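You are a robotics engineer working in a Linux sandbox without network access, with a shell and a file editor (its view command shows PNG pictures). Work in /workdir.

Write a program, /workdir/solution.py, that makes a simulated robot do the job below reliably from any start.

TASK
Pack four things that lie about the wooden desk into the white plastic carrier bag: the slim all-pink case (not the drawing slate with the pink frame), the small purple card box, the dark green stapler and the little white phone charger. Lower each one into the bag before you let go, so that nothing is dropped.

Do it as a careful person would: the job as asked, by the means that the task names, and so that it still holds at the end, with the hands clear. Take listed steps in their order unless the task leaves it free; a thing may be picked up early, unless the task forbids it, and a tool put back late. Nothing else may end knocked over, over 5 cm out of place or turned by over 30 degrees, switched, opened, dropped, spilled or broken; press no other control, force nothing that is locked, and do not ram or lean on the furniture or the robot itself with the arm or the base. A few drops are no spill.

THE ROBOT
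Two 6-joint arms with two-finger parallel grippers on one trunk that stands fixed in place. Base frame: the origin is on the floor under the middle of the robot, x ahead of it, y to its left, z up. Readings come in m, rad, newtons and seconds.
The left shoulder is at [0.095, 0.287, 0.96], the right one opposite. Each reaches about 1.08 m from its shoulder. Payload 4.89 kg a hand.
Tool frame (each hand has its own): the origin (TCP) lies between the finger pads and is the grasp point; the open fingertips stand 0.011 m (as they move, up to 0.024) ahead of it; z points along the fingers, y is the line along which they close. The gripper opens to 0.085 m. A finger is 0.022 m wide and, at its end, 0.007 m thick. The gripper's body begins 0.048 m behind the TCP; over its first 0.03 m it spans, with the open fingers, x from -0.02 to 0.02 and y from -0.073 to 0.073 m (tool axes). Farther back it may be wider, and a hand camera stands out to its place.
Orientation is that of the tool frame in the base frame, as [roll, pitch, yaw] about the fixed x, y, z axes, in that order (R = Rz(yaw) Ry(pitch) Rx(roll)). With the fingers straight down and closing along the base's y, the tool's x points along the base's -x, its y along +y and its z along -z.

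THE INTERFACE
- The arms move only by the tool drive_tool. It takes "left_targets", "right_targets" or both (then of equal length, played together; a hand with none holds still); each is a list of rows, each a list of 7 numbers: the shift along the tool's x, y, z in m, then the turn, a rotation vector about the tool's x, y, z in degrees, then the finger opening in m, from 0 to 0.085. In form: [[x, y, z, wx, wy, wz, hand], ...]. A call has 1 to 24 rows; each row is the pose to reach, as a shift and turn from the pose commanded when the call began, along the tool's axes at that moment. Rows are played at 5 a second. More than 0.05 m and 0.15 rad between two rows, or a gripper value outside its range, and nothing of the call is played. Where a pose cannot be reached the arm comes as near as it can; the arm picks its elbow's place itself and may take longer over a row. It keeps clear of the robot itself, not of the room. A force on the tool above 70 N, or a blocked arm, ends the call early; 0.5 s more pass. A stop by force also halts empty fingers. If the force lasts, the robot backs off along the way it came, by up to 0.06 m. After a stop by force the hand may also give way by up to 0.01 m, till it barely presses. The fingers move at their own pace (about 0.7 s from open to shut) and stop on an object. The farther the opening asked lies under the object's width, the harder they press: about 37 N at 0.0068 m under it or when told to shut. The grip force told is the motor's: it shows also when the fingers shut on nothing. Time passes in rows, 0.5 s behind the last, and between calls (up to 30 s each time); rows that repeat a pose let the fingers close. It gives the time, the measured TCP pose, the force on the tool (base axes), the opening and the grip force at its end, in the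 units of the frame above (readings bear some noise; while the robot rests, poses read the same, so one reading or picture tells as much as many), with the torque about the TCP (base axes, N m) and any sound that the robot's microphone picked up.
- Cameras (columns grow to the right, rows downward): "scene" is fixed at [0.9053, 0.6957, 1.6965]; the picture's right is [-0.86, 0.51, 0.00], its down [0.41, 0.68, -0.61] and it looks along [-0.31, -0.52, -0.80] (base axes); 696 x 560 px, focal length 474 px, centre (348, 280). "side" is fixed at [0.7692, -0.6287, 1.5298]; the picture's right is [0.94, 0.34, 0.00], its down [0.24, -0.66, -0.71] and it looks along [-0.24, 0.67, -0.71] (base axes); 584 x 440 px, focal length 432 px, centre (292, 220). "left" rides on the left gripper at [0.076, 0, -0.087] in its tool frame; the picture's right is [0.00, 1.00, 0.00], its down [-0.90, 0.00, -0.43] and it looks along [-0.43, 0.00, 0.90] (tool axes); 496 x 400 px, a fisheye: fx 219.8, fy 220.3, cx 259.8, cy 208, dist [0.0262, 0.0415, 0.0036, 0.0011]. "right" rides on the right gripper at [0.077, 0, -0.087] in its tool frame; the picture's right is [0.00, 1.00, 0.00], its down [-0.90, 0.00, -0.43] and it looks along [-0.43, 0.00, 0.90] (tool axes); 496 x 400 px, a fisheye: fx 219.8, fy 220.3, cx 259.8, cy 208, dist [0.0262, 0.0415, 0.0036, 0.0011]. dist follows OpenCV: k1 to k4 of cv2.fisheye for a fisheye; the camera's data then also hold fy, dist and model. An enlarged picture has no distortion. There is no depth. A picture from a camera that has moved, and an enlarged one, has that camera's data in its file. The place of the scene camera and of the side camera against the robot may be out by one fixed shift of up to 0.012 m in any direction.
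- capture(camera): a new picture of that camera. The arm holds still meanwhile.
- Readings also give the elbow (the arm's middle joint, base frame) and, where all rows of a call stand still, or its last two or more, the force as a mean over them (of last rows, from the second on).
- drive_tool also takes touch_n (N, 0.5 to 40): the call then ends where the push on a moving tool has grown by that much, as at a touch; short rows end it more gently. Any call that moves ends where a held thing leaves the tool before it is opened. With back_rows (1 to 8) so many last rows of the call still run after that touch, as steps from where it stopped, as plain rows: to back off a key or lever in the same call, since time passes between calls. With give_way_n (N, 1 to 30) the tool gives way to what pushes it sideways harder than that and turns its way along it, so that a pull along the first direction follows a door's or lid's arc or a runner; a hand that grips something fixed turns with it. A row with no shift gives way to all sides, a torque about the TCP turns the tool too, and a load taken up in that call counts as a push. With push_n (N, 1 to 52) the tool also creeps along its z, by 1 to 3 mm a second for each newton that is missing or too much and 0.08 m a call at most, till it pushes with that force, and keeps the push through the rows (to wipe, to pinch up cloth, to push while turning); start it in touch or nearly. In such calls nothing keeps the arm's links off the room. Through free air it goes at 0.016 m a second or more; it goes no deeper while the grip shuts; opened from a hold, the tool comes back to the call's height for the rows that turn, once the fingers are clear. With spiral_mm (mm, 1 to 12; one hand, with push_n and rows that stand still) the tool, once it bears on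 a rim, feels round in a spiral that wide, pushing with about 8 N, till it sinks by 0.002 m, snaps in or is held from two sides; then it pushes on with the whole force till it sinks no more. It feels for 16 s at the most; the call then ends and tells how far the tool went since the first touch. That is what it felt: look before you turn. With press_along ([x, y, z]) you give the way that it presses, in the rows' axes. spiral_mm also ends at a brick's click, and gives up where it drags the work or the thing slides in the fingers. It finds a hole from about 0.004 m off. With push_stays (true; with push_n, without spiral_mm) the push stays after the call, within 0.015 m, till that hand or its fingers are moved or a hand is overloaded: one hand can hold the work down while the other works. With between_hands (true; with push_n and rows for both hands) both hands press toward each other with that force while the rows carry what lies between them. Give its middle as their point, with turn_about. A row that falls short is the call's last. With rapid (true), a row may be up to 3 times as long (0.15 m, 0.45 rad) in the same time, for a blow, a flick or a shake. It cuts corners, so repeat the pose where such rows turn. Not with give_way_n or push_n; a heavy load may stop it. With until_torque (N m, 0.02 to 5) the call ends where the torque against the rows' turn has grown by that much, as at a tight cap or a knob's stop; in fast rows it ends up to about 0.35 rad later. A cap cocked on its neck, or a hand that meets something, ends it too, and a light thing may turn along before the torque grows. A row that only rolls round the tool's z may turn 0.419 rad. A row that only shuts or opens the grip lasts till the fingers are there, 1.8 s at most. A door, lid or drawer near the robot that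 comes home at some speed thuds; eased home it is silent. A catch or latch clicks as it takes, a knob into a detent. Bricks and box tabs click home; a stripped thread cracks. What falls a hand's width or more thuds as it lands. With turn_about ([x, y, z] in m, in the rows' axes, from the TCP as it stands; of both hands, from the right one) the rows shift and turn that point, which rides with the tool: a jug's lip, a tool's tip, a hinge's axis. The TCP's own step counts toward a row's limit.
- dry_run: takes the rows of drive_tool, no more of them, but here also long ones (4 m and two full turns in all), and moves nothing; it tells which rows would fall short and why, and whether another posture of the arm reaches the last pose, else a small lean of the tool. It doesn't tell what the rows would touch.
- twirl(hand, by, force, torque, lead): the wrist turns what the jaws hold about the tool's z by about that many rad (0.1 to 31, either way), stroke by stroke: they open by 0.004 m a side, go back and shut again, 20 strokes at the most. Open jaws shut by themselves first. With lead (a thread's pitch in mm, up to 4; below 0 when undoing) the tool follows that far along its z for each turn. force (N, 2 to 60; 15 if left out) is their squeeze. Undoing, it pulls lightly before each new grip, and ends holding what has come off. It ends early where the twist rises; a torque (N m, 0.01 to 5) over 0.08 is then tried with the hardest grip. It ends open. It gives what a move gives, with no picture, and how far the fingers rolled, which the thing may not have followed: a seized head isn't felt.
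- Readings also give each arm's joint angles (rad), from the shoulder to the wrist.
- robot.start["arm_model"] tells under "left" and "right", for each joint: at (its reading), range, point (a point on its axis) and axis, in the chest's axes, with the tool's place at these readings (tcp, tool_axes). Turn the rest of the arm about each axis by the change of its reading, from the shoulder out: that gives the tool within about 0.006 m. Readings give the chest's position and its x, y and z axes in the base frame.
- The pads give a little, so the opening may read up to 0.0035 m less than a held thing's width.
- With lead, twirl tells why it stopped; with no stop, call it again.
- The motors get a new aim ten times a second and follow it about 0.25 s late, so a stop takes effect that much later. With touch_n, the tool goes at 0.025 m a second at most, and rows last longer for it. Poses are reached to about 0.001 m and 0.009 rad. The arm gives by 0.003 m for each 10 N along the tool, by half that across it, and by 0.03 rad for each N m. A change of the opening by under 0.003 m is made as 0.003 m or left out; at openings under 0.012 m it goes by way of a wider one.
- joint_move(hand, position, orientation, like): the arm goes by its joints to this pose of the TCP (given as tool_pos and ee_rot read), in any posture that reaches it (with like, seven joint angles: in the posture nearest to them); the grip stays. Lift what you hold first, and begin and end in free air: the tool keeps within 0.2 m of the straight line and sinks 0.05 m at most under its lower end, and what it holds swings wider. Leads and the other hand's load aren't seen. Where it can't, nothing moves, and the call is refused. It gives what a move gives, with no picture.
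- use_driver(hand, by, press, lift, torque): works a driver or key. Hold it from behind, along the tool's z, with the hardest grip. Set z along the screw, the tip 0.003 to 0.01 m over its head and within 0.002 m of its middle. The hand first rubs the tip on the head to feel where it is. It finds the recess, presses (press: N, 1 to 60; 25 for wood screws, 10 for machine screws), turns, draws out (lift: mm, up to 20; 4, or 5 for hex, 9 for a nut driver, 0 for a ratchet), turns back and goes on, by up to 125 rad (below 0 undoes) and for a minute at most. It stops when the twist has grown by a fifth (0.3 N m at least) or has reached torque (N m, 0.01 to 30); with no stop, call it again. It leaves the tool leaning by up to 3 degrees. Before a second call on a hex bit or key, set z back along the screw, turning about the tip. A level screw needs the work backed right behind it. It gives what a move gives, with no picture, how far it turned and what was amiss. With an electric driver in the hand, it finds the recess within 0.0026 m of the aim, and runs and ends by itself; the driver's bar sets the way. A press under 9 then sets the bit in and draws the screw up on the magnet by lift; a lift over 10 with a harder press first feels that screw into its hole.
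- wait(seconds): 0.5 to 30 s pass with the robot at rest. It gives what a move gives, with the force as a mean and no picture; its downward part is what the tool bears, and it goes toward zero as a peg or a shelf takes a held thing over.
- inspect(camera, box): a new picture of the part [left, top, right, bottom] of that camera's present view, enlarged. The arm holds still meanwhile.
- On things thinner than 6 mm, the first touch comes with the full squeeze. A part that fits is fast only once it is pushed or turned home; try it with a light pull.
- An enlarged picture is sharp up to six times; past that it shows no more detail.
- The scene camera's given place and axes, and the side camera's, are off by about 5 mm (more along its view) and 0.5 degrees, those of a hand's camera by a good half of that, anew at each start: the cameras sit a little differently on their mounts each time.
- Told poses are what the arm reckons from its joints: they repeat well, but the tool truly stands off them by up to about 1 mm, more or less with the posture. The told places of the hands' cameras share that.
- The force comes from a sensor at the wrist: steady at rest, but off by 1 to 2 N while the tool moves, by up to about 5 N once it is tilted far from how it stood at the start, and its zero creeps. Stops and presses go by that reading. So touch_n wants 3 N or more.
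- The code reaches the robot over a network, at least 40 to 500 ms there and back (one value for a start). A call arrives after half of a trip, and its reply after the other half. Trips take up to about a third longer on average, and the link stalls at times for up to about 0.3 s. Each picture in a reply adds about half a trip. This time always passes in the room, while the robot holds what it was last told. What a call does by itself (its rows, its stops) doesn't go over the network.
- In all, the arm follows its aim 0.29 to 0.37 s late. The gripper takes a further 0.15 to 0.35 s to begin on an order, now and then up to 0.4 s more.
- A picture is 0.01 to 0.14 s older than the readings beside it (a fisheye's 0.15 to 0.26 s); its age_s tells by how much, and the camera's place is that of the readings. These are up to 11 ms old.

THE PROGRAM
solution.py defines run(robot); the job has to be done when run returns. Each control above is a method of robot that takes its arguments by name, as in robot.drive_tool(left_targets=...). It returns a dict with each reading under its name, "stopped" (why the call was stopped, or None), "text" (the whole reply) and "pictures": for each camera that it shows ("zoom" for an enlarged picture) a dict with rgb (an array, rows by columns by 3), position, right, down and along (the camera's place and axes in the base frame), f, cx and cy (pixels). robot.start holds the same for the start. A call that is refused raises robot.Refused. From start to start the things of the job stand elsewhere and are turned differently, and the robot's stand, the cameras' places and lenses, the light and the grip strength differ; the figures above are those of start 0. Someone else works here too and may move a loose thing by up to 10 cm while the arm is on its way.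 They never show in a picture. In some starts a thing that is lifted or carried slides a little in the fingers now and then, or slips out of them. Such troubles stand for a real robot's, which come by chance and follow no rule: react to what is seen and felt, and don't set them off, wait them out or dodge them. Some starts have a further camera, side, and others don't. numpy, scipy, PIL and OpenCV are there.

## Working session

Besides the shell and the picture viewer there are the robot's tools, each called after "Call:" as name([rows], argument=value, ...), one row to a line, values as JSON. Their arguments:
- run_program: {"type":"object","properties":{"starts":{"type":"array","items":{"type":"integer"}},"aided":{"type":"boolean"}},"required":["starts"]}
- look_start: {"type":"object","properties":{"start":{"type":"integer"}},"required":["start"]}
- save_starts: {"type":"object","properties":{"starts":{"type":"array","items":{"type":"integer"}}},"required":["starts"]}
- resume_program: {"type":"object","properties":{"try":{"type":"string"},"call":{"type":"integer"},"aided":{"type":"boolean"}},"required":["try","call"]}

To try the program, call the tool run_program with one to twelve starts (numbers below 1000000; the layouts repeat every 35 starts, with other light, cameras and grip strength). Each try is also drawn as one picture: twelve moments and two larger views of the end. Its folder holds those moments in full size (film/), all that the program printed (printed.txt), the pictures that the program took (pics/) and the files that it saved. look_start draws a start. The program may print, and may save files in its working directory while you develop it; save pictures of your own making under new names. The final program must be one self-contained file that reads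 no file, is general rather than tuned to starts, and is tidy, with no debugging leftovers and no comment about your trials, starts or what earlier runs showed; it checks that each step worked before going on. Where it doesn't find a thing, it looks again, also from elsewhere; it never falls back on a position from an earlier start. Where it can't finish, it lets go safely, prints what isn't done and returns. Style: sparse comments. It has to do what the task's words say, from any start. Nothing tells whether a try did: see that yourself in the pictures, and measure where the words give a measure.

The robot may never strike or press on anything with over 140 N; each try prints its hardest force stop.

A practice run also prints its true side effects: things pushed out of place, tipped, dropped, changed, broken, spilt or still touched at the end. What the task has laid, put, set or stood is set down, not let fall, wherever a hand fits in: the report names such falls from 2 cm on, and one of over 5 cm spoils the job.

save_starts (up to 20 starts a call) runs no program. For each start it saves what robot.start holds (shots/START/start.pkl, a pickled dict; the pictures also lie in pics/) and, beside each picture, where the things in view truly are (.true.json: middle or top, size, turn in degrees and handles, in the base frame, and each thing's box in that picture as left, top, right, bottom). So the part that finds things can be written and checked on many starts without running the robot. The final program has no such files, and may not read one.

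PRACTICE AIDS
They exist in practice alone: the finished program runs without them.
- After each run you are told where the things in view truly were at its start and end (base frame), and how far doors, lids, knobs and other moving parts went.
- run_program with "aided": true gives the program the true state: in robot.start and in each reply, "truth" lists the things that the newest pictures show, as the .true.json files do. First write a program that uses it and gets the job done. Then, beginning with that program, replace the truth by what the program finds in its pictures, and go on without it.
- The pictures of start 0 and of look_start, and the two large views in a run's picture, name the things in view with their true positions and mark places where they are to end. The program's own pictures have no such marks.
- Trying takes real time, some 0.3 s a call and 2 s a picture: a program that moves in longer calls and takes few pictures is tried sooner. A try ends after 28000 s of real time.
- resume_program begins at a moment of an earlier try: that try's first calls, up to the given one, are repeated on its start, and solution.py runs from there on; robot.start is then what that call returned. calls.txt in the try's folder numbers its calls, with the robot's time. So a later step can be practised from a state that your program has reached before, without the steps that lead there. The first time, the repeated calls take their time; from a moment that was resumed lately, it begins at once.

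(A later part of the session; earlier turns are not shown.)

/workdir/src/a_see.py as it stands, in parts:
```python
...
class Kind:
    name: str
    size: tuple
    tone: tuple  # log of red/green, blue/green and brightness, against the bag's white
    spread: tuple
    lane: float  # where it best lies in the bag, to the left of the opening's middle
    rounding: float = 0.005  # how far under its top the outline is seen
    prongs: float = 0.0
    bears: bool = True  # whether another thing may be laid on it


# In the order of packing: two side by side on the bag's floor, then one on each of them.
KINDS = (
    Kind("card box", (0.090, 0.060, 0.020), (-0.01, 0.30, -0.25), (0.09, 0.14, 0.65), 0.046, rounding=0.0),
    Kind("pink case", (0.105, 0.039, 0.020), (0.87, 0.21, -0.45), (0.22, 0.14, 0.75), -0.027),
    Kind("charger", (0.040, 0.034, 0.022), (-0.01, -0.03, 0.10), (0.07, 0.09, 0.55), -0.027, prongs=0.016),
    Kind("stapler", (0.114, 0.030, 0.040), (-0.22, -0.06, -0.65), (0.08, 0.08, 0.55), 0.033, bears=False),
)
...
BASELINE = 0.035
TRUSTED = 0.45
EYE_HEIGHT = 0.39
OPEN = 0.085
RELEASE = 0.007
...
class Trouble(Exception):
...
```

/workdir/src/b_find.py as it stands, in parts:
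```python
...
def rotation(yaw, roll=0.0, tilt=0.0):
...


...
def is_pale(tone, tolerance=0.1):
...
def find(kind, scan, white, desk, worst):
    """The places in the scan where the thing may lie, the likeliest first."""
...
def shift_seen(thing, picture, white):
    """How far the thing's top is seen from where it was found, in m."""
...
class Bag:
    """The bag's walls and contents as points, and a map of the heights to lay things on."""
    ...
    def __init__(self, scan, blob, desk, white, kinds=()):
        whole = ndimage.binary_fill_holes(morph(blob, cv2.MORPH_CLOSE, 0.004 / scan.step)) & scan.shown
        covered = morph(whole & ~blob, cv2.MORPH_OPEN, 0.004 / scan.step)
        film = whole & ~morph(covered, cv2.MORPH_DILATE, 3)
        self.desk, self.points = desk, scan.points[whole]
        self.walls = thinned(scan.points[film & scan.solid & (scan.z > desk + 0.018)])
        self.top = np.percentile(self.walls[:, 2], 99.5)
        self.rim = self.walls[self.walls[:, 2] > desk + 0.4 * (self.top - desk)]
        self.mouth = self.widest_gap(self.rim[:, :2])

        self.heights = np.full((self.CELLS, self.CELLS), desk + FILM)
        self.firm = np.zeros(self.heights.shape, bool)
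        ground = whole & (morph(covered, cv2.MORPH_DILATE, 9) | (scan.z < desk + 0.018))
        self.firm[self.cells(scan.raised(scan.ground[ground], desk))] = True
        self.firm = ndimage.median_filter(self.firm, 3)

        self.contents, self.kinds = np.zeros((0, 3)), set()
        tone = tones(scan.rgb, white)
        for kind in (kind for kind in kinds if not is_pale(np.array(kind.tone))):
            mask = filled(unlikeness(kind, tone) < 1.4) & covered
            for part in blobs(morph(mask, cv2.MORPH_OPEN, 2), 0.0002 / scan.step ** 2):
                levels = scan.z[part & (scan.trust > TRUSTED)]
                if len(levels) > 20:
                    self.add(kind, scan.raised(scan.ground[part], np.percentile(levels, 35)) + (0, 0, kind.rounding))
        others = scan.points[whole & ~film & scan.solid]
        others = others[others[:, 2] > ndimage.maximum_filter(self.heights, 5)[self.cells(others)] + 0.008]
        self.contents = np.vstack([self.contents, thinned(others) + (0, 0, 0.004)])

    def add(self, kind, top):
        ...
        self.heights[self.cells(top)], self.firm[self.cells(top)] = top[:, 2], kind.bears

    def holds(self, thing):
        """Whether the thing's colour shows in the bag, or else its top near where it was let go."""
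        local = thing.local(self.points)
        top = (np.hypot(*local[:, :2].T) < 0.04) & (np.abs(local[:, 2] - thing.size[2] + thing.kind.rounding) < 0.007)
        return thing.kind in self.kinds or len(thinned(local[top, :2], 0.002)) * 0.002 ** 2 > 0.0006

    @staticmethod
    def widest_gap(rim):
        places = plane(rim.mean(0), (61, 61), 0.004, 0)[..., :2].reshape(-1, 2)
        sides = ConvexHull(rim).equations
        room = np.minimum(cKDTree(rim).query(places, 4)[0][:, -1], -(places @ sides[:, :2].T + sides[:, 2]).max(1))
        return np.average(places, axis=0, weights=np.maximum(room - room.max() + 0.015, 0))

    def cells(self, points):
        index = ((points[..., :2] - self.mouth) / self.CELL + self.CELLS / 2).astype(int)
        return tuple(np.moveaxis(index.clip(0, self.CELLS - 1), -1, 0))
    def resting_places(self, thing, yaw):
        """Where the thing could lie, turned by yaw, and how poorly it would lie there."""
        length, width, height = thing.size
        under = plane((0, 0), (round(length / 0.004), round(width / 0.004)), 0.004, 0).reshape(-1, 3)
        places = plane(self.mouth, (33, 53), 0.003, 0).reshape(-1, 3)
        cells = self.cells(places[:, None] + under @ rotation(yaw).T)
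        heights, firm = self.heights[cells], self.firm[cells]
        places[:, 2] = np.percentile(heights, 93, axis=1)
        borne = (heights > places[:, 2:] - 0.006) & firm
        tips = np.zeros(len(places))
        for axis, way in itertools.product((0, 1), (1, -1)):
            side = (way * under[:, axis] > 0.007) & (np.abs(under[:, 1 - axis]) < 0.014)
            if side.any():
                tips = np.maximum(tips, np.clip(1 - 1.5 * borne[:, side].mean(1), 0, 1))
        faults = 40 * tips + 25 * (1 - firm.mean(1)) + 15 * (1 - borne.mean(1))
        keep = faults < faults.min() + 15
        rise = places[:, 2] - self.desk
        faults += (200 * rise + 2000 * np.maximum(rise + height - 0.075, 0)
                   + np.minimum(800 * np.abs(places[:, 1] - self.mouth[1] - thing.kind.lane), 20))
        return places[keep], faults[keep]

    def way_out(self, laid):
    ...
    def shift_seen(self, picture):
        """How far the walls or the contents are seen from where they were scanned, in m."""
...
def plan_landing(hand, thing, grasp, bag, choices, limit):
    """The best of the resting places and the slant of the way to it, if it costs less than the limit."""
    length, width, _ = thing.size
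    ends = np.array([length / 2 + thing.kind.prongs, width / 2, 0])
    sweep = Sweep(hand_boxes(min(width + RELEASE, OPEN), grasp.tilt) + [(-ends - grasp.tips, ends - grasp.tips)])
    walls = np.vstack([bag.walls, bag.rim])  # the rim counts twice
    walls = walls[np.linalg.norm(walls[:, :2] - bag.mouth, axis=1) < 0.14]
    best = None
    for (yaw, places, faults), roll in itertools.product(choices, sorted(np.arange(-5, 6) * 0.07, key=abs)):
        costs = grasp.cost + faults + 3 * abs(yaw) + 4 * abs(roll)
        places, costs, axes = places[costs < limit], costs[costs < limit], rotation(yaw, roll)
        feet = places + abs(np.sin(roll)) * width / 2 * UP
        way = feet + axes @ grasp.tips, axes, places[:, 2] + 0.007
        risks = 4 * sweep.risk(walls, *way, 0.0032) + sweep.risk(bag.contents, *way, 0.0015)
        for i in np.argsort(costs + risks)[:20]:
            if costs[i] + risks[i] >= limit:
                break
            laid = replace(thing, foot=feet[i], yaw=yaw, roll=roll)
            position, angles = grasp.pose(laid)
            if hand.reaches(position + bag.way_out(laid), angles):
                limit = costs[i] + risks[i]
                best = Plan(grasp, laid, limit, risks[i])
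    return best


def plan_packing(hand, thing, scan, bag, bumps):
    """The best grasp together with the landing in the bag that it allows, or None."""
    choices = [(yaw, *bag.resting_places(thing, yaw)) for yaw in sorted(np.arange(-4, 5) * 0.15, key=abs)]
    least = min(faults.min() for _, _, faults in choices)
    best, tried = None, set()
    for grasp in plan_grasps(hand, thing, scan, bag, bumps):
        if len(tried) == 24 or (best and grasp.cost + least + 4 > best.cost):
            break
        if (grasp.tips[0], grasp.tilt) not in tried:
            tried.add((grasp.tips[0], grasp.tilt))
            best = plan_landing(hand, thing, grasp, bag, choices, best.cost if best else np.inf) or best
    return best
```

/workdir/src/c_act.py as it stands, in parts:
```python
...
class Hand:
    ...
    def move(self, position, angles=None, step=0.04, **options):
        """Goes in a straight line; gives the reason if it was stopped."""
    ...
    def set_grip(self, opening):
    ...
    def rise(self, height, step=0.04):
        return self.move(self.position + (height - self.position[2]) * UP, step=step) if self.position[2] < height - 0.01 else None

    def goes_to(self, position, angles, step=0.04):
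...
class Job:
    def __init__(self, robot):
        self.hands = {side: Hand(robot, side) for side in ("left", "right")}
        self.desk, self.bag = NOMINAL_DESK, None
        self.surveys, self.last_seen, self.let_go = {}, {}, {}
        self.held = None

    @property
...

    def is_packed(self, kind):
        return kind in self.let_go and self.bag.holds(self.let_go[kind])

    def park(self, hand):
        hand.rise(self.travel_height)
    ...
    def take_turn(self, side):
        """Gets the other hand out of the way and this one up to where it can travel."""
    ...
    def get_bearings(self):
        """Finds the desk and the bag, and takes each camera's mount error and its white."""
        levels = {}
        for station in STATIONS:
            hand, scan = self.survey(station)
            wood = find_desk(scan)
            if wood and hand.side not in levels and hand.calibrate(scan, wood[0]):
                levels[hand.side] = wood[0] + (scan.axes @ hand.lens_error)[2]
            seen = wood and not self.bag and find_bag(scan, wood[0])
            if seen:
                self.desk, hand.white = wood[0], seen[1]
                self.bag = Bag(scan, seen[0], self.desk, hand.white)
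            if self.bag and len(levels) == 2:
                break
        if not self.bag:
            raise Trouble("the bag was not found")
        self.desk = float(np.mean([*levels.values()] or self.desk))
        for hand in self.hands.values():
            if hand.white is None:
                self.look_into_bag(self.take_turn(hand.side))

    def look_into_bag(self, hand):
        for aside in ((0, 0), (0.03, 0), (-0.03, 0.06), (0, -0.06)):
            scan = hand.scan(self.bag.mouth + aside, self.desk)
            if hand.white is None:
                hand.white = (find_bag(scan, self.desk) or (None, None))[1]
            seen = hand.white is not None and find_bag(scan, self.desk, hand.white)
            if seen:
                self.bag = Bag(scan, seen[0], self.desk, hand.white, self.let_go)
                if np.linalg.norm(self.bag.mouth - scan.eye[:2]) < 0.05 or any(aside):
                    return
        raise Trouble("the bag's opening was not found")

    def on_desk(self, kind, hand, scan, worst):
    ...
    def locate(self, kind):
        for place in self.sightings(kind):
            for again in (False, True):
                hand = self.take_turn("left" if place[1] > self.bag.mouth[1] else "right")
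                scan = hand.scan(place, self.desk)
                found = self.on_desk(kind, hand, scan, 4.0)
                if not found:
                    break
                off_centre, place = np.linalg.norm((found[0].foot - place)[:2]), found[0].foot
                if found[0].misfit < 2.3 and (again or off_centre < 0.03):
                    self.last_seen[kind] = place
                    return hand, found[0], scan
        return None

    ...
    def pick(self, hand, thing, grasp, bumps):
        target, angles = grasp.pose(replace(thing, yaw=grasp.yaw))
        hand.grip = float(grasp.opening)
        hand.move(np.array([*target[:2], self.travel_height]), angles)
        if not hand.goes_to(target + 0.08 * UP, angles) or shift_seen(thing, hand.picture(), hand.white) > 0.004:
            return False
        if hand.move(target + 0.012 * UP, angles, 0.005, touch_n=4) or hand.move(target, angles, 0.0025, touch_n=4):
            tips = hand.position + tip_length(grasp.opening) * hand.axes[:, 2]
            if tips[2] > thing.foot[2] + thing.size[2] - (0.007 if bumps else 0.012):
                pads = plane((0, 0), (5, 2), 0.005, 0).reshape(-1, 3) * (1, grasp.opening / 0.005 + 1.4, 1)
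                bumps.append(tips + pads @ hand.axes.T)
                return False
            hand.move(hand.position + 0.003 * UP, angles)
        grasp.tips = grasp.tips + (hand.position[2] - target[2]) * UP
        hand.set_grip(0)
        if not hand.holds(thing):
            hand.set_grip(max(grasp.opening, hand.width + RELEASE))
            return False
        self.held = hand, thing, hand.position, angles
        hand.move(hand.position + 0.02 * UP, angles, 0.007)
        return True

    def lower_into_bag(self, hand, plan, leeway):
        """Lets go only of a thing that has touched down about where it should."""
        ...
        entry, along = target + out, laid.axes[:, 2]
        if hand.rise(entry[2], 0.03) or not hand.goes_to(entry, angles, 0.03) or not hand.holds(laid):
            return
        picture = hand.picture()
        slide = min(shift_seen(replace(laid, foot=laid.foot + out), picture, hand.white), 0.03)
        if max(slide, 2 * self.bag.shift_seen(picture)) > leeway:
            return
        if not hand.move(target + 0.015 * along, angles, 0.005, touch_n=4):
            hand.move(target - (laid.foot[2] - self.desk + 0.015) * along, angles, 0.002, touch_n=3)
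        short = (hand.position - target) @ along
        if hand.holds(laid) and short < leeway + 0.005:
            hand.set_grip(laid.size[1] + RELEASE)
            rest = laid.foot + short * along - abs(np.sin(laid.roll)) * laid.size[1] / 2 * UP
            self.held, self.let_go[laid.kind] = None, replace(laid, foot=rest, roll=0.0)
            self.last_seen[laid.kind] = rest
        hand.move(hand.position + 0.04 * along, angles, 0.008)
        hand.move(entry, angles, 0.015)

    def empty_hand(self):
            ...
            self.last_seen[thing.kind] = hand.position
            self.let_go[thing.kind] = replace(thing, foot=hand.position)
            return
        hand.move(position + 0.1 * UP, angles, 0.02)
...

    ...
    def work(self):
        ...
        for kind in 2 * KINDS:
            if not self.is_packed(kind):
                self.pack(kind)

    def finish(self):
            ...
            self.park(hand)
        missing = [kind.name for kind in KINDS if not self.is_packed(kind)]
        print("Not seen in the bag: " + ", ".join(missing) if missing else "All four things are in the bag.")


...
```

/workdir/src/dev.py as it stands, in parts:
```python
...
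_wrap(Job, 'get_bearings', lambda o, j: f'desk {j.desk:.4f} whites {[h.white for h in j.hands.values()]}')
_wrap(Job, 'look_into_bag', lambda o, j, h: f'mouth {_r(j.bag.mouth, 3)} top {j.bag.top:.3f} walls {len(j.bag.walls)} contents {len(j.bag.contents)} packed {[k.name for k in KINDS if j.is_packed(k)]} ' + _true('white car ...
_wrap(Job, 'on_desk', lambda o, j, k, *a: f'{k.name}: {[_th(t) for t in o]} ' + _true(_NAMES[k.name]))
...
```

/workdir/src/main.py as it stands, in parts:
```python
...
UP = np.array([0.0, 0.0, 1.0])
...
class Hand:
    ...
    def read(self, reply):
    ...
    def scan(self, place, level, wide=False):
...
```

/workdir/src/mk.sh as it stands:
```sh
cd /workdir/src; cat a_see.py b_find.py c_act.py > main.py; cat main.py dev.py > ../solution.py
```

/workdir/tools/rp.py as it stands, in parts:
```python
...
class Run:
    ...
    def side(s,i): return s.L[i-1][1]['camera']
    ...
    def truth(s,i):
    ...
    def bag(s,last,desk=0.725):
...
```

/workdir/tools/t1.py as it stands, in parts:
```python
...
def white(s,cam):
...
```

```bash
cd /workdir && python tools/lg.py 009_start24 136 150; cat tools/rp.py; cat tools/lg.py
```

```text
136 r 6 t 234.5 [0.6313, -0.2843, 0.7465] [0.5, 0.1, 0.3] 0.05  | whit [0.645, 0.032, 0.776]/ | card [0.632, 0.076, 0.74]-18.0/0 | toy  [0.613, -0.002, 0.74]-1.0/0 | stap [0.744, 0.451, 0.762]5.0/0 | phon [0.639, -0.284, 0.736]-84.0/0
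137 r 1 t 236.0 [0.6315, -0.2839, 0.748] [0.4, -0.2, 4.6] 0.034  | whit [0.645, 0.032, 0.776]/ | card [0.632, 0.076, 0.74]-18.0/0 | toy  [0.613, -0.002, 0.74]-1.0/0 | stap [0.744, 0.451, 0.762]5.0/0 | phon [0.639, -0.283, 0.736]-85.0/0
138 r 4 t 237.7 [0.6314, -0.2838, 0.7661] [0.8, 0.3, -0.9] 0.034  | whit [0.645, 0.032, 0.776]/ | card [0.632, 0.076, 0.74]-18.0/0 | toy  [0.613, -0.002, 0.74]-1.0/0 | stap [0.744, 0.451, 0.762]5.0/0 | phon [0.639, -0.283, 0.754]-85.0/1
139 r 9 t 240.4 [0.6309, -0.2842, 1.0039] [0.1, 0.1, -0.7] 0.034  | whit [0.645, 0.032, 0.776]/ | card [0.632, 0.076, 0.74]-18.0/0 | toy  [0.613, -0.002, 0.74]-1.0/0 | stap [0.744, 0.451, 0.762]5.0/0 | phon [0.639, -0.284, 0.992]-85.0/1
140 r 13 t 243.8 [0.6006, 0.0507, 1.0036] [0.3, -0.6, -0.9] 0.034  | whit [0.645, 0.032, 0.776]/ | card [0.632, 0.076, 0.74]-18.0/0 | toy  [0.613, -0.002, 0.74]-1.0/0 | stap [0.744, 0.451, 0.762]5.0/0 | phon [0.608, 0.046, 0.992]-107.0/12
141 capture
142 r 24 t 250.1 [0.5945, 0.0271, 0.889] [0.4, 0.0, -0.5] 0.034  | whit [0.645, 0.032, 0.776]/ | card [0.632, 0.076, 0.74]-18.0/0 | toy  [0.613, -0.002, 0.74]-1.0/0 | stap [0.744, 0.451, 0.762]5.0/0 | phon [0.601, 0.022, 0.877]-107.0/12
143 r 21 t 255.2 [0.5878, 0.0076, 0.7914] [0.4, -0.1, -0.4] 0.034  | whit [0.644, 0.032, 0.776]/ | card [0.632, 0.076, 0.74]-18.0/0 | toy  [0.613, -0.002, 0.74]-1.0/0 | stap [0.744, 0.451, 0.762]5.0/0 | phon [0.595, 0.003, 0.78]-107.0/12
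144 r 24 t 258.0 [0.5875, 0.0042, 0.7759] [0.7, -0.4, -0.3] 0.034 STOP | whit [0.644, 0.031, 0.775]/ | card [0.632, 0.076, 0.74]-18.0/0 | toy  [0.626, -0.045, 0.74]1.0/0 | stap [0.744, 0.451, 0.762]5.0/0 | phon [0.594, 0.0, 0.764]-107.0/12
145 r 1 t 259.5 [0.5875, 0.0044, 0.7762] [0.7, -0.3, 0.4] 0.0412  | whit [0.644, 0.032, 0.775]/ | card [0.632, 0.076, 0.74]-18.0/0 | toy  [0.626, -0.045, 0.74]1.0/0 | stap [0.744, 0.451, 0.762]5.0/0 | phon [0.594, -0.002, 0.741]-105.0/0
146 r 7 t 261.8 [0.59, 0.0118, 0.8157] [1.0, -0.7, -0.9] 0.0412  | whit [0.644, 0.031, 0.775]/ | card [0.632, 0.076, 0.74]-18.0/0 | toy  [0.626, -0.045, 0.74]1.0/0 | stap [0.744, 0.451, 0.762]5.0/0 | phon [0.594, -0.002, 0.741]-105.0/0
147 r 14 t 265.5 [0.6013, 0.0512, 1.0034] [0.3, -0.4, -0.6] 0.0412  | whit [0.643, 0.031, 0.774]/ | card [0.632, 0.076, 0.74]-18.0/0 | toy  [0.626, -0.045, 0.74]1.0/0 | stap [0.744, 0.451, 0.762]5.0/0 | phon [0.594, -0.002, 0.741]-105.0/0
148 r 5 t 267.4 [0.6362, 0.0262, 1.0275] [-0.2, 0.1, -0.2] 0.0412  | whit [0.643, 0.031, 0.774]/ | card [0.632, 0.076, 0.74]-18.0/0 | toy  [0.626, -0.045, 0.74]1.0/0 | stap [0.744, 0.451, 0.762]5.0/0 | phon [0.594, -0.002, 0.741]-105.0/0
149 inspect
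150 r 3 t 269.2 [0.6706, 0.0616, 1.0269] [0.5, -0.6, 0.2] 0.0412  | whit [0.643, 0.031, 0.774]/ | card [0.632, 0.076, 0.74]-18.0/0 | toy  [0.626, -0.045, 0.74]1.0/0 | stap [0.744, 0.451, 0.762]5.0/0 | phon [0.594, -0.002, 0.741]-105.0/0
import sys,time,types,re; sys.path.insert(0,'/workdir/src')
from common import *
from st2 import turbo, gridlines
import main as M
class Run:
    def __init__(s,name):
        s.name=name; s.start,s.L=pickle.load(open(f'/workdir/runs/{name}/log.pkl','rb'))
        fs=[f for f in sorted(glob.glob(f'/workdir/runs/{name}/pics/*.png')) if not os.path.basename(f).startswith('000')]
        s.idx=[i for i,(n,kw,o) in enumerate(s.L,1) if n in('capture','inspect')]
        s.file=dict(zip(s.idx,fs[-len(s.idx):])); s.txt=open(f'/workdir/runs/{name}/printed.txt').read()
        s.err={m[0]:np.array(eval(m[1]))/1000 for m in re.findall(r'calibrate (\w+) (\[.*?\])',s.txt)}
        s.start['pictures']={c:{k:(np.array(v) if isinstance(v,list) else v) for k,v in lp(f'/workdir/runs/{name}/pics/000_{c}.png').items()} for c in('left','right')}
        s.hands={c:M.Hand(types.SimpleNamespace(start=s.start),c) for c in('left','right')}
        m=re.search(r'whites \[array\((\[.*?\]).*?array\((\[.*?\])',s.txt)
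        if m: s.white={'left':np.array(eval(m[1])),'right':np.array(eval(m[2]))}
        s.scans=[(int(m[0]),m[1],'wide' in m[2]) for m in re.findall(r'\[\d+-(\d+) .*?\] scan (\w+) (.*)',s.txt)]
        s.bags=[int(m) for m in re.findall(r'\[\d+-(\d+) .*?\] look_into_bag',s.txt)]
    def side(s,i): return s.L[i-1][1]['camera']
    def pic(s,i,cal=True):
        p=dict(next(iter(s.L[i-1][2]['pictures'].values()))); p['rgb']=cv2.imread(s.file[i])[...,::-1].copy()
        p['axes']=np.array([p[k] for k in('right','down','along')]).T
        if cal: p['position']=p['position']+p['axes']@s.err.get(s.side(i),np.zeros(3))
        return p
    def scan(s,last,level=0.725,cal=True):
        k=s.idx.index(last); P=[s.pic(i,cal) for i in s.idx[k-4:k+1]]
        return M.Scan(P,level,(0.25,0.42),0.002) if s.L[last-1][0]=='capture' else M.Scan(P,level,(.2,.2),.0013)
    def truth(s,i):
        T={t['name']:t for t in s.start.get('truth',[])}
        for n,kw,o in s.L[:i]:
            for t in o.get('truth',[]): T[t['name']]=t
        return T
    def bag(s,last,desk=0.725):
        sc=s.scan(last); w=s.white[s.side(last)]; return sc,M.Bag(sc,M.find_bag(sc,desk,w)[0],desk,w,M.KINDS)
def show(sc,w,hi=.93):
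    col=turbo(sc.z,hi=hi); col[~sc.solid]//=3
    return [np.clip(sc.rgb/w*170,0,255).astype(np.uint8),col]
def showbag(bag,n=308):
    fl=turbo(bag.heights); fl[~bag.firm]//=3
    wl=np.zeros(bag.heights.shape); o=bag.contents[bag.contents[:,2]>bag.heights[bag.cells(bag.contents)]+.005]; fl[bag.cells(o)]=255; np.maximum.at(wl,bag.cells(bag.walls),bag.walls[:,2]); fl[wl>0]=turbo(wl)[wl>0]
    return gridlines(cv2.resize(fl[20:110,20:110],(n,n),interpolation=0),bag.mouth[0]-.135,bag.mouth[1]-.135,.27/n)


def clr(plan,bag):
    ns={**vars(M)}; t=open('/workdir/src/dev.py').read(); exec(t[t.index('def _clr'):t.index('def _th')],ns); return ns['_clr'](plan,bag)
from common import *
import sys
def loadlog(run):
    st,L=pickle.load(open(f'/workdir/runs/{run}/log.pkl','rb')); return st,L
if __name__=='__main__':
    st,L=loadlog(sys.argv[1]); a,b=int(sys.argv[2]),int(sys.argv[3])
    for i,(n,kw,o) in enumerate(L,1):
        if a<=i<=b:
            if n!='drive_tool': print(i,n); continue
            s='left' if 'left_targets' in kw else 'right'
            T={t['name']:t for t in o.get('truth',[])}
            print(i,s[0],len(kw[s+'_targets']),'t',o['time'],o[s+'_tool_pos'],o[s+'_force'],o[s+'_grip_width'],'STOP' if o['stopped'] else '',*[f"| {k[:4]} {T[k]['centre']}{T[k].get('yaw','')}/{T[k].get('tilt','')}" for k in('white carrier bag','card box','toy harmonica case','stapler','phone charger') if k in T])
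```

```bash
cd /workdir && python - <<'E'
import re
p='src/b_find.py'; s=open(p).read()

old=s[s.index("    def holds(self, thing):\n        \"\"\"Whether the thing's colour"):s.index("    @staticmethod\n    def widest_gap")]
s=s.replace(old,"")
s=s.replace("        self.desk, self.points = desk, scan.points[whole]\n","        self.desk = desk\n")

s=s.replace('''        """Where the thing could lie, turned by yaw, and how poorly it would lie there."""''',
'''        """Where the thing could lie, turned by yaw, how poorly, and how steep the drop is at each long side."""''')
s=s.replace('''        return places[keep], faults[keep]
''','''        places, brinks = places[keep], []
        for way in (1, -1):
            beside = under * (1, 0, 0) + (0, way * (width / 2 + 0.007), 0)
            level = self.heights[self.cells(places[:, None] + beside @ rotation(yaw).T)] > places[:, 2:] - 0.006
            brinks.append(np.clip(1 - level.mean(1) / np.maximum(borne[keep].mean(1), 0.1), 0, 1))
        return places, faults[keep], brinks
''')
s=s.replace('''    for (yaw, places, faults), roll in itertools.product(choices, sorted(np.arange(-5, 6) * 0.07, key=abs)):
        costs = grasp.cost + faults + 3 * abs(yaw) + 4 * abs(roll)
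        places, costs, axes = places[costs < limit], costs[costs < limit], rotation(yaw, roll)
        feet = places + abs(np.sin(roll)) * width / 2 * UP
''','''    for (yaw, places, faults, brinks), roll in itertools.product(choices, sorted(np.arange(-5, 6) * 0.07, key=abs)):
        # A slanted thing lands on one edge, and then rights itself under the fingertips.
        costs = grasp.cost + faults + 3 * abs(yaw) + abs(roll) * (4 + 30 * brinks[int(roll > 0)])
        places, costs, axes = places[costs < limit], costs[costs < limit], rotation(yaw, roll)
        feet = places + abs(np.sin(roll)) * width / 2 * UP - grasp.tips[2] * axes[:, 2] * (1, 1, 0)
''')
s=s.replace("least = min(faults.min() for _, _, faults in choices)","least = min(choice[2].min() for choice in choices)")
open(p,'w').write(s)
E
cat tools/t8.py; python -c "
from scipy.spatial.transform import Rotation as R
print(R.from_euler('ZXY',[0,0.3,0]).as_matrix()@[0,1,0])"
```

```text
from rp import *
from dataclasses import replace
import copy
for name,lasts in (('008_start0',(59,99,179,139)),('008_start33',(59,99,180,140))):
    r=Run(name); sc,bag=r.bag(r.bags[0]); print(name,bag.mouth,bag.kinds)
    for k,last in zip(M.KINDS,lasts):
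        sc=r.scan(last); h=r.side(last); th=M.find(k,sc,r.white[h],.725,3)[0]; t=time.time()
        o=M.plan_packing(r.hands[h],th,sc,bag,[]); l=o.laid
        print(f'  {k.name[:5]} grasp {o.grasp.yaw:.2f} tilt {o.grasp.tilt:.1f} open {o.grasp.opening:.3f} {np.round(o.grasp.tips,3)} c{o.grasp.cost:.1f} | {np.round((l.foot-[*bag.mouth,.729])*1000)} {l.yaw:.2f}/{l.roll:.2f} cost {o.cost:.1f} risk {o.risk:.1f} {clr(o,bag)} t{time.time()-t:.1f}')
        z=l.foot[2]-abs(np.sin(l.roll))*k.size[1]/2+k.size[2]
        bag.add(k,M.plane((0,0),(round(k.size[0]/.0013),round(k.size[1]/.0013)),.0013,0).reshape(-1,3)@M.rotation(l.yaw).T+[*l.foot[:2],z])
    # entry checks
    caps=[i for i in r.idx if r.L[i-1][0]=='capture' and i>60]
    for n,(i,key) in enumerate(zip(caps[1::3],('card box','toy harmonica case','stapler','phone charger'))):
        p=r.pic(i); _,b=r.bag(r.bags[n]); T=r.truth(i)[key]; k=M.KINDS[(0,1,3,2)[n]]; h=r.hands[r.side(i)]; h.read(r.L[i-2][2])
        F=M.rotation(*h.angles[:2]); foot=np.array(T['centre'])-F[:,2]*(.012 if n==2 else .01)
        th=M.Thing(k,foot,h.angles[0],np.array(k.size),0,h.angles[1])
        sh=[M.shift_seen(replace(th,foot=foot+F@d),p,r.white[h.side]) for d in ([0,0,0],[.01,0,0],[0,0,.01],[0,0,.02])]
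        b2=copy.deepcopy(b); b2.walls=b.walls+[.01,0,0]; b3=copy.deepcopy(b); b3.walls=b.walls+[.03,.06,0]
        print('  entry',i,key,np.round(sh,4),'bag',b.shift_seen(p),b2.shift_seen(p),b3.shift_seen(p))
[0.         0.95533649 0.29552021]
```

```bash
cd /workdir && python - <<'E'
p='src/c_act.py'; s=open(p).read()
def rep(a,b):
    global s
    assert s.count(a)==1,a
    s=s.replace(a,b)
rep('''        return self.move(self.position + (height - self.position[2]) * UP, step=step) if self.position[2] < height - 0.01 else None
''','''        short = height - self.position[2]
        return self.move(self.position + short * UP, step=step) if short > 0.01 else None
''')
rep('''        self.surveys, self.last_seen, self.let_go = {}, {}, {}
        self.held = None
''','''        self.surveys, self.last_seen = {}, {}
        self.lifted, self.packed = set(), set()
        self.held = None
''')
rep('''    def is_packed(self, kind):
        return kind in self.let_go and self.bag.holds(self.let_go[kind])

''','')
rep('''                self.bag = Bag(scan, seen[0], self.desk, hand.white, self.let_go)
                if np.linalg.norm(self.bag.mouth - scan.eye[:2]) < 0.05 or any(aside):
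                    return
        raise Trouble("the bag's opening was not found")
''','''                self.bag = Bag(scan, seen[0], self.desk, hand.white, self.lifted)
                if np.linalg.norm(self.bag.mouth - scan.eye[:2]) < 0.05 or any(aside):
                    return scan
        raise Trouble("the bag's opening was not found")

    def take_stock(self, hand):
        """Packed is what shows in the bag, and what was set down in it and doesn't show beside it."""
        scan = self.look_into_bag(self.take_turn(hand.side))
        for kind in self.packed - self.bag.kinds:
            for thing in self.on_desk(kind, hand, scan, SURE)[:1]:
                self.packed.remove(kind)
                self.last_seen[kind] = thing.foot
        self.packed |= self.bag.kinds
''')
rep("if found[0].misfit < 2.3 and","if found[0].misfit < SURE and")
rep('''        self.held = hand, thing, hand.position, angles
        hand.move(hand.position + 0.02 * UP, angles, 0.007)
        return True
''','''        self.held = hand, thing, hand.position, angles
        self.lifted.add(thing.kind)
        hand.move(hand.position + 0.02 * UP, angles, 0.007)
        return True
''')
rep('''        if hand.rise(entry[2], 0.03) or not hand.goes_to(entry, angles, 0.03) or not hand.holds(laid):
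            return
        picture = hand.picture()
        slide = min(shift_seen(replace(laid, foot=laid.foot + out), picture, hand.white), 0.03)
        if max(slide, 2 * self.bag.shift_seen(picture)) > leeway:
            return
''','''        if not hand.holds(laid) or hand.rise(entry[2], 0.03) or not hand.goes_to(entry, angles, 0.03):
            return
        picture = hand.picture()
        slide = 0 if laid.kind.pale else shift_seen(replace(laid, foot=laid.foot + out), picture, hand.white)
        if not hand.holds(laid) or max(min(slide, 0.03), 2 * self.bag.shift_seen(picture)) > leeway:
            return
''')
rep('''        short = (hand.position - target) @ along
        if hand.holds(laid) and short < leeway + 0.005:
            hand.set_grip(laid.size[1] + RELEASE)
            rest = laid.foot + short * along - abs(np.sin(laid.roll)) * laid.size[1] / 2 * UP
            self.held, self.let_go[laid.kind] = None, replace(laid, foot=rest, roll=0.0)
            self.last_seen[laid.kind] = rest
''','''        if hand.holds(laid) and (hand.position - target) @ along < leeway + 0.005:
            hand.set_grip(laid.size[1] + RELEASE)
            self.held = None
            self.packed.add(laid.kind)
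''')
rep('''            self.let_go[thing.kind] = replace(thing, foot=hand.position)
''','')
rep('''            self.look_into_bag(self.take_turn(hand.side))
            if self.is_packed(kind):
                return
''','''            self.take_stock(hand)
            if kind in self.packed:
                return
''')
rep("            if not self.is_packed(kind):\n","            if kind not in self.packed:\n")
rep("missing = [kind.name for kind in KINDS if not self.is_packed(kind)]","missing = [kind.name for kind in KINDS if kind not in self.packed]")
rep('"Not seen in the bag: "','"Not packed: "')
open(p,'w').write(s)

p='src/a_see.py'; s=open(p).read()
rep('''    bears: bool = True  # whether another thing may be laid on it
''','''    bears: bool = True  # whether another thing may be laid on it
    pale: bool = False  # whether it looks like the bag
''')
rep("-0.027, prongs=0.016),","-0.027, prongs=0.016, pale=True),")
rep("TRUSTED = 0.45\n","TRUSTED = 0.45\nSURE = 2.3\n")
open(p,'w').write(s)

p='src/b_find.py'; s=open(p).read()
rep("if not is_pale(np.array(kind.tone))):","if not kind.pale):")
open(p,'w').write(s)

p='src/dev.py'; s=open(p).read()
rep("packed {[k.name for k in KINDS if j.is_packed(k)]}","seen {[k.name for k in j.bag.kinds]}")
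open(p,'w').write(s)
E
sh src/mk.sh; cd tools; sed -i '/# entry checks/,$d' t8.py; python t8.py
```

```text
008_start0 [0.60157599 0.02656618] set()
  card  grasp -0.30 tilt 0.0 open 0.076 [0.    0.    0.003] c0.1 | [30. 46. 10.] -0.30/0.35 cost 9.9 risk 6.0 {'wall': [18, 25, 35, 16, 14, 11], 'cont': [56, 77, 45, 43, 120, 37]} t9.2
  pink  grasp -1.57 tilt 0.1 open 0.055 [-0.03   0.     0.005] c4.9 | [ 15. -28.   4.] 0.15/-0.21 cost 16.1 risk 9.0 {'wall': [15, 11, 29, 24, 20, 9], 'cont': [13, 46, 55, 46, 99, 3]} t21.4
  charg grasp 0.09 tilt -0.1 open 0.050 [0.    0.    0.005] c9.7 | [ 12. -27.  21.] -0.60/-0.07 cost 21.7 risk 3.5 {'wall': [14, 16, 43, 37, 14, 18], 'cont': [39, 83, 53, 61, 117, 59]} t1.9
  stapl grasp -1.30 tilt 0.0 open 0.046 [0.    0.    0.018] c0.4 | [19. 38. 24.] -0.15/0.28 cost 34.4 risk 12.4 {'wall': [17, 25, 32, 34, 40, 8], 'cont': [48, 6, 46, 35, 100, 24]} t16.8
008_start33 [0.70260728 0.02355138] set()
  card  grasp -0.06 tilt 0.0 open 0.076 [0.    0.    0.003] c0.0 | [30. 46. 10.] -0.30/0.35 cost 9.6 risk 5.7 {'wall': [22, 24, 31, 15, 13, 11], 'cont': [23, 70, 38, 38, 100, 31]} t10.5
  pink  grasp -1.57 tilt 0.2 open 0.055 [-0.03   0.     0.005] c7.5 | [  9. -28.   4.] 0.15/-0.21 cost 17.0 risk 7.5 {'wall': [17, 9, 29, 24, 20, 12], 'cont': [12, 46, 32, 35, 99, 4]} t16.8
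  charg grasp 0.08 tilt -0.2 open 0.050 [0.    0.    0.005] c8.8 | [ -3. -28.  24.] 0.15/-0.21 cost 25.1 risk 4.0 {'wall': [18, 11, 29, 58, 15, 17], 'cont': [69, 88, 73, 62, 145, 58]} t2.3
  stapl grasp -1.43 tilt 0.0 open 0.046 [0.    0.    0.018] c0.3 | [19. 38. 24.] -0.15/0.28 cost 30.3 risk 8.5 {'wall': [18, 22, 29, 23, 36, 9], 'cont': [24, 10, 39, 29, 97, 27]} t17.1
```

```bash
cd /workdir/tools && cat > t9.py <<'E'
from rp import *
# all candidates of all kinds in every scan
for name in sys.argv[1:]:
    r=Run(name)
    for last,side,wide in r.scans:
        if last<140: continue
        sc=r.scan(last); T=r.truth(last); out=[]
        for k,key in zip(M.KINDS,('card box','toy harmonica case','phone charger','stapler')):
            for th in M.find(k,sc,r.white[side],.725,4.5):
                d=np.linalg.norm(th.foot[:2]-T[key]['centre'][:2])
                out.append(f"{k.name[:5]}{'*' if d<.03 else ' FALSE'} {np.round(th.foot,2).tolist()} {th.misfit:.1f}")
        print(last,side,'wide' if wide else 'zoom',np.round(sc.eye[:2],2),out)
E
python t9.py 009_start24
```

```text
157 right zoom [0.59 0.03] ['card * [0.63, 0.08, 0.73] 1.2', 'pink * [0.62, -0.04, 0.73] 2.4']
167 right zoom [ 0.58 -0.  ] ['card * [0.63, 0.08, 0.73] 1.3', 'pink * [0.62, -0.04, 0.73] 2.9']
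177 right wide [ 0.68 -0.12] ['card * [0.63, 0.07, 0.73] 2.1', 'charg FALSE [0.58, -0.22, 0.72] 3.3', 'charg FALSE [0.61, 0.08, 0.73] 3.4', 'charg FALSE [0.78, -0.16, 0.75] 3.5', 'charg FALSE [0.76, -0.0, 0.74] 3.8', 'charg FALSE [0.55, -0.11, 0.72] 4.2']
187 right zoom [ 0.58 -0.22] ['charg FALSE [0.7, -0.07, 0.72] 3.9']
197 right zoom [ 0.7  -0.08] ['charg FALSE [0.61, 0.08, 0.73] 3.0', 'charg FALSE [0.7, 0.06, 0.73] 3.2']
207 right zoom [0.76 0.  ] ['card * [0.63, 0.08, 0.73] 2.2', 'charg FALSE [0.61, 0.08, 0.73] 3.1', 'charg FALSE [0.79, -0.11, 0.77] 3.5']
217 right zoom [ 0.79 -0.11] ['charg FALSE [0.82, -0.13, 0.73] 3.5']
228 left wide [0.75 0.41] ['charg FALSE [0.77, 0.58, 0.74] 4.4', 'stapl* [0.74, 0.45, 0.74] 1.3']
238 left zoom [0.77 0.57] ['stapl* [0.74, 0.45, 0.76] 1.5']
248 left wide [0.66 0.19] ['pink * [0.63, -0.04, 0.73] 1.1', 'stapl* [0.74, 0.45, 0.75] 3.3']
259 right wide [ 0.74 -0.3 ] ['charg FALSE [0.79, -0.17, 0.78] 3.7']
269 right zoom [ 0.79 -0.17] []
280 left wide [0.7  0.61] ['charg FALSE [0.67, 0.43, 0.73] 4.2', 'stapl* [0.75, 0.46, 0.76] 2.5']
290 left zoom [0.66 0.42] ['stapl* [0.74, 0.45, 0.75] 1.1']
300 left zoom [0.74 0.44] ['charg FALSE [0.75, 0.54, 0.73] 4.5', 'stapl* [0.74, 0.45, 0.75] 0.8']
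326 left zoom [0.59 0.02] ['card * [0.64, 0.08, 0.73] 4.3', 'pink * [0.62, -0.04, 0.73] 2.7', 'stapl* [0.62, 0.05, 0.75] 0.3']
337 right wide [ 0.68 -0.12] ['charg FALSE [0.78, -0.16, 0.75] 3.4', 'charg FALSE [0.58, -0.22, 0.72] 3.7', 'stapl* [0.62, 0.05, 0.75] 1.7']
347 right zoom [ 0.78 -0.16] ['charg FALSE [0.68, -0.08, 0.72] 3.9']
357 right zoom [ 0.68 -0.08] []
367 right zoom [ 0.58 -0.22] ['charg FALSE [0.62, -0.09, 0.72] 3.8', 'charg FALSE [0.69, -0.08, 0.72] 3.8']
377 right zoom [ 0.68 -0.08] []
388 left wide [0.75 0.41] ['charg FALSE [0.67, 0.43, 0.74] 4.4']
398 left zoom [0.67 0.43] ['charg FALSE [0.81, 0.5, 0.73] 4.0', 'charg FALSE [0.68, 0.43, 0.73] 4.0', 'charg FALSE [0.66, 0.39, 0.73] 4.3']
408 left wide [0.66 0.19] ['pink * [0.63, -0.04, 0.73] 1.2', 'charg FALSE [0.8, -0.13, 0.73] 3.0', 'charg FALSE [0.67, 0.44, 0.73] 4.1', 'stapl FALSE [0.64, 0.08, 0.77] 4.2']
418 left zoom [0.67 0.43] []
429 right zoom [ 0.8  -0.13] ['card  FALSE [0.85, -0.2, 0.76] 3.6', 'charg FALSE [0.8, -0.21, 0.73] 4.4']
439 right wide [ 0.74 -0.3 ] ['charg FALSE [0.79, -0.17, 0.77] 4.2']
449 right zoom [ 0.78 -0.17] ['charg FALSE [0.68, -0.08, 0.72] 3.4', 'charg FALSE [0.8, -0.21, 0.73] 3.5']
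459 right zoom [ 0.68 -0.08] []
470 left wide [0.7  0.61] ['charg FALSE [0.66, 0.39, 0.74] 3.9', 'charg FALSE [0.67, 0.43, 0.73] 4.3']
480 left zoom [0.67 0.42] []
490 left zoom [0.66 0.38] []
```

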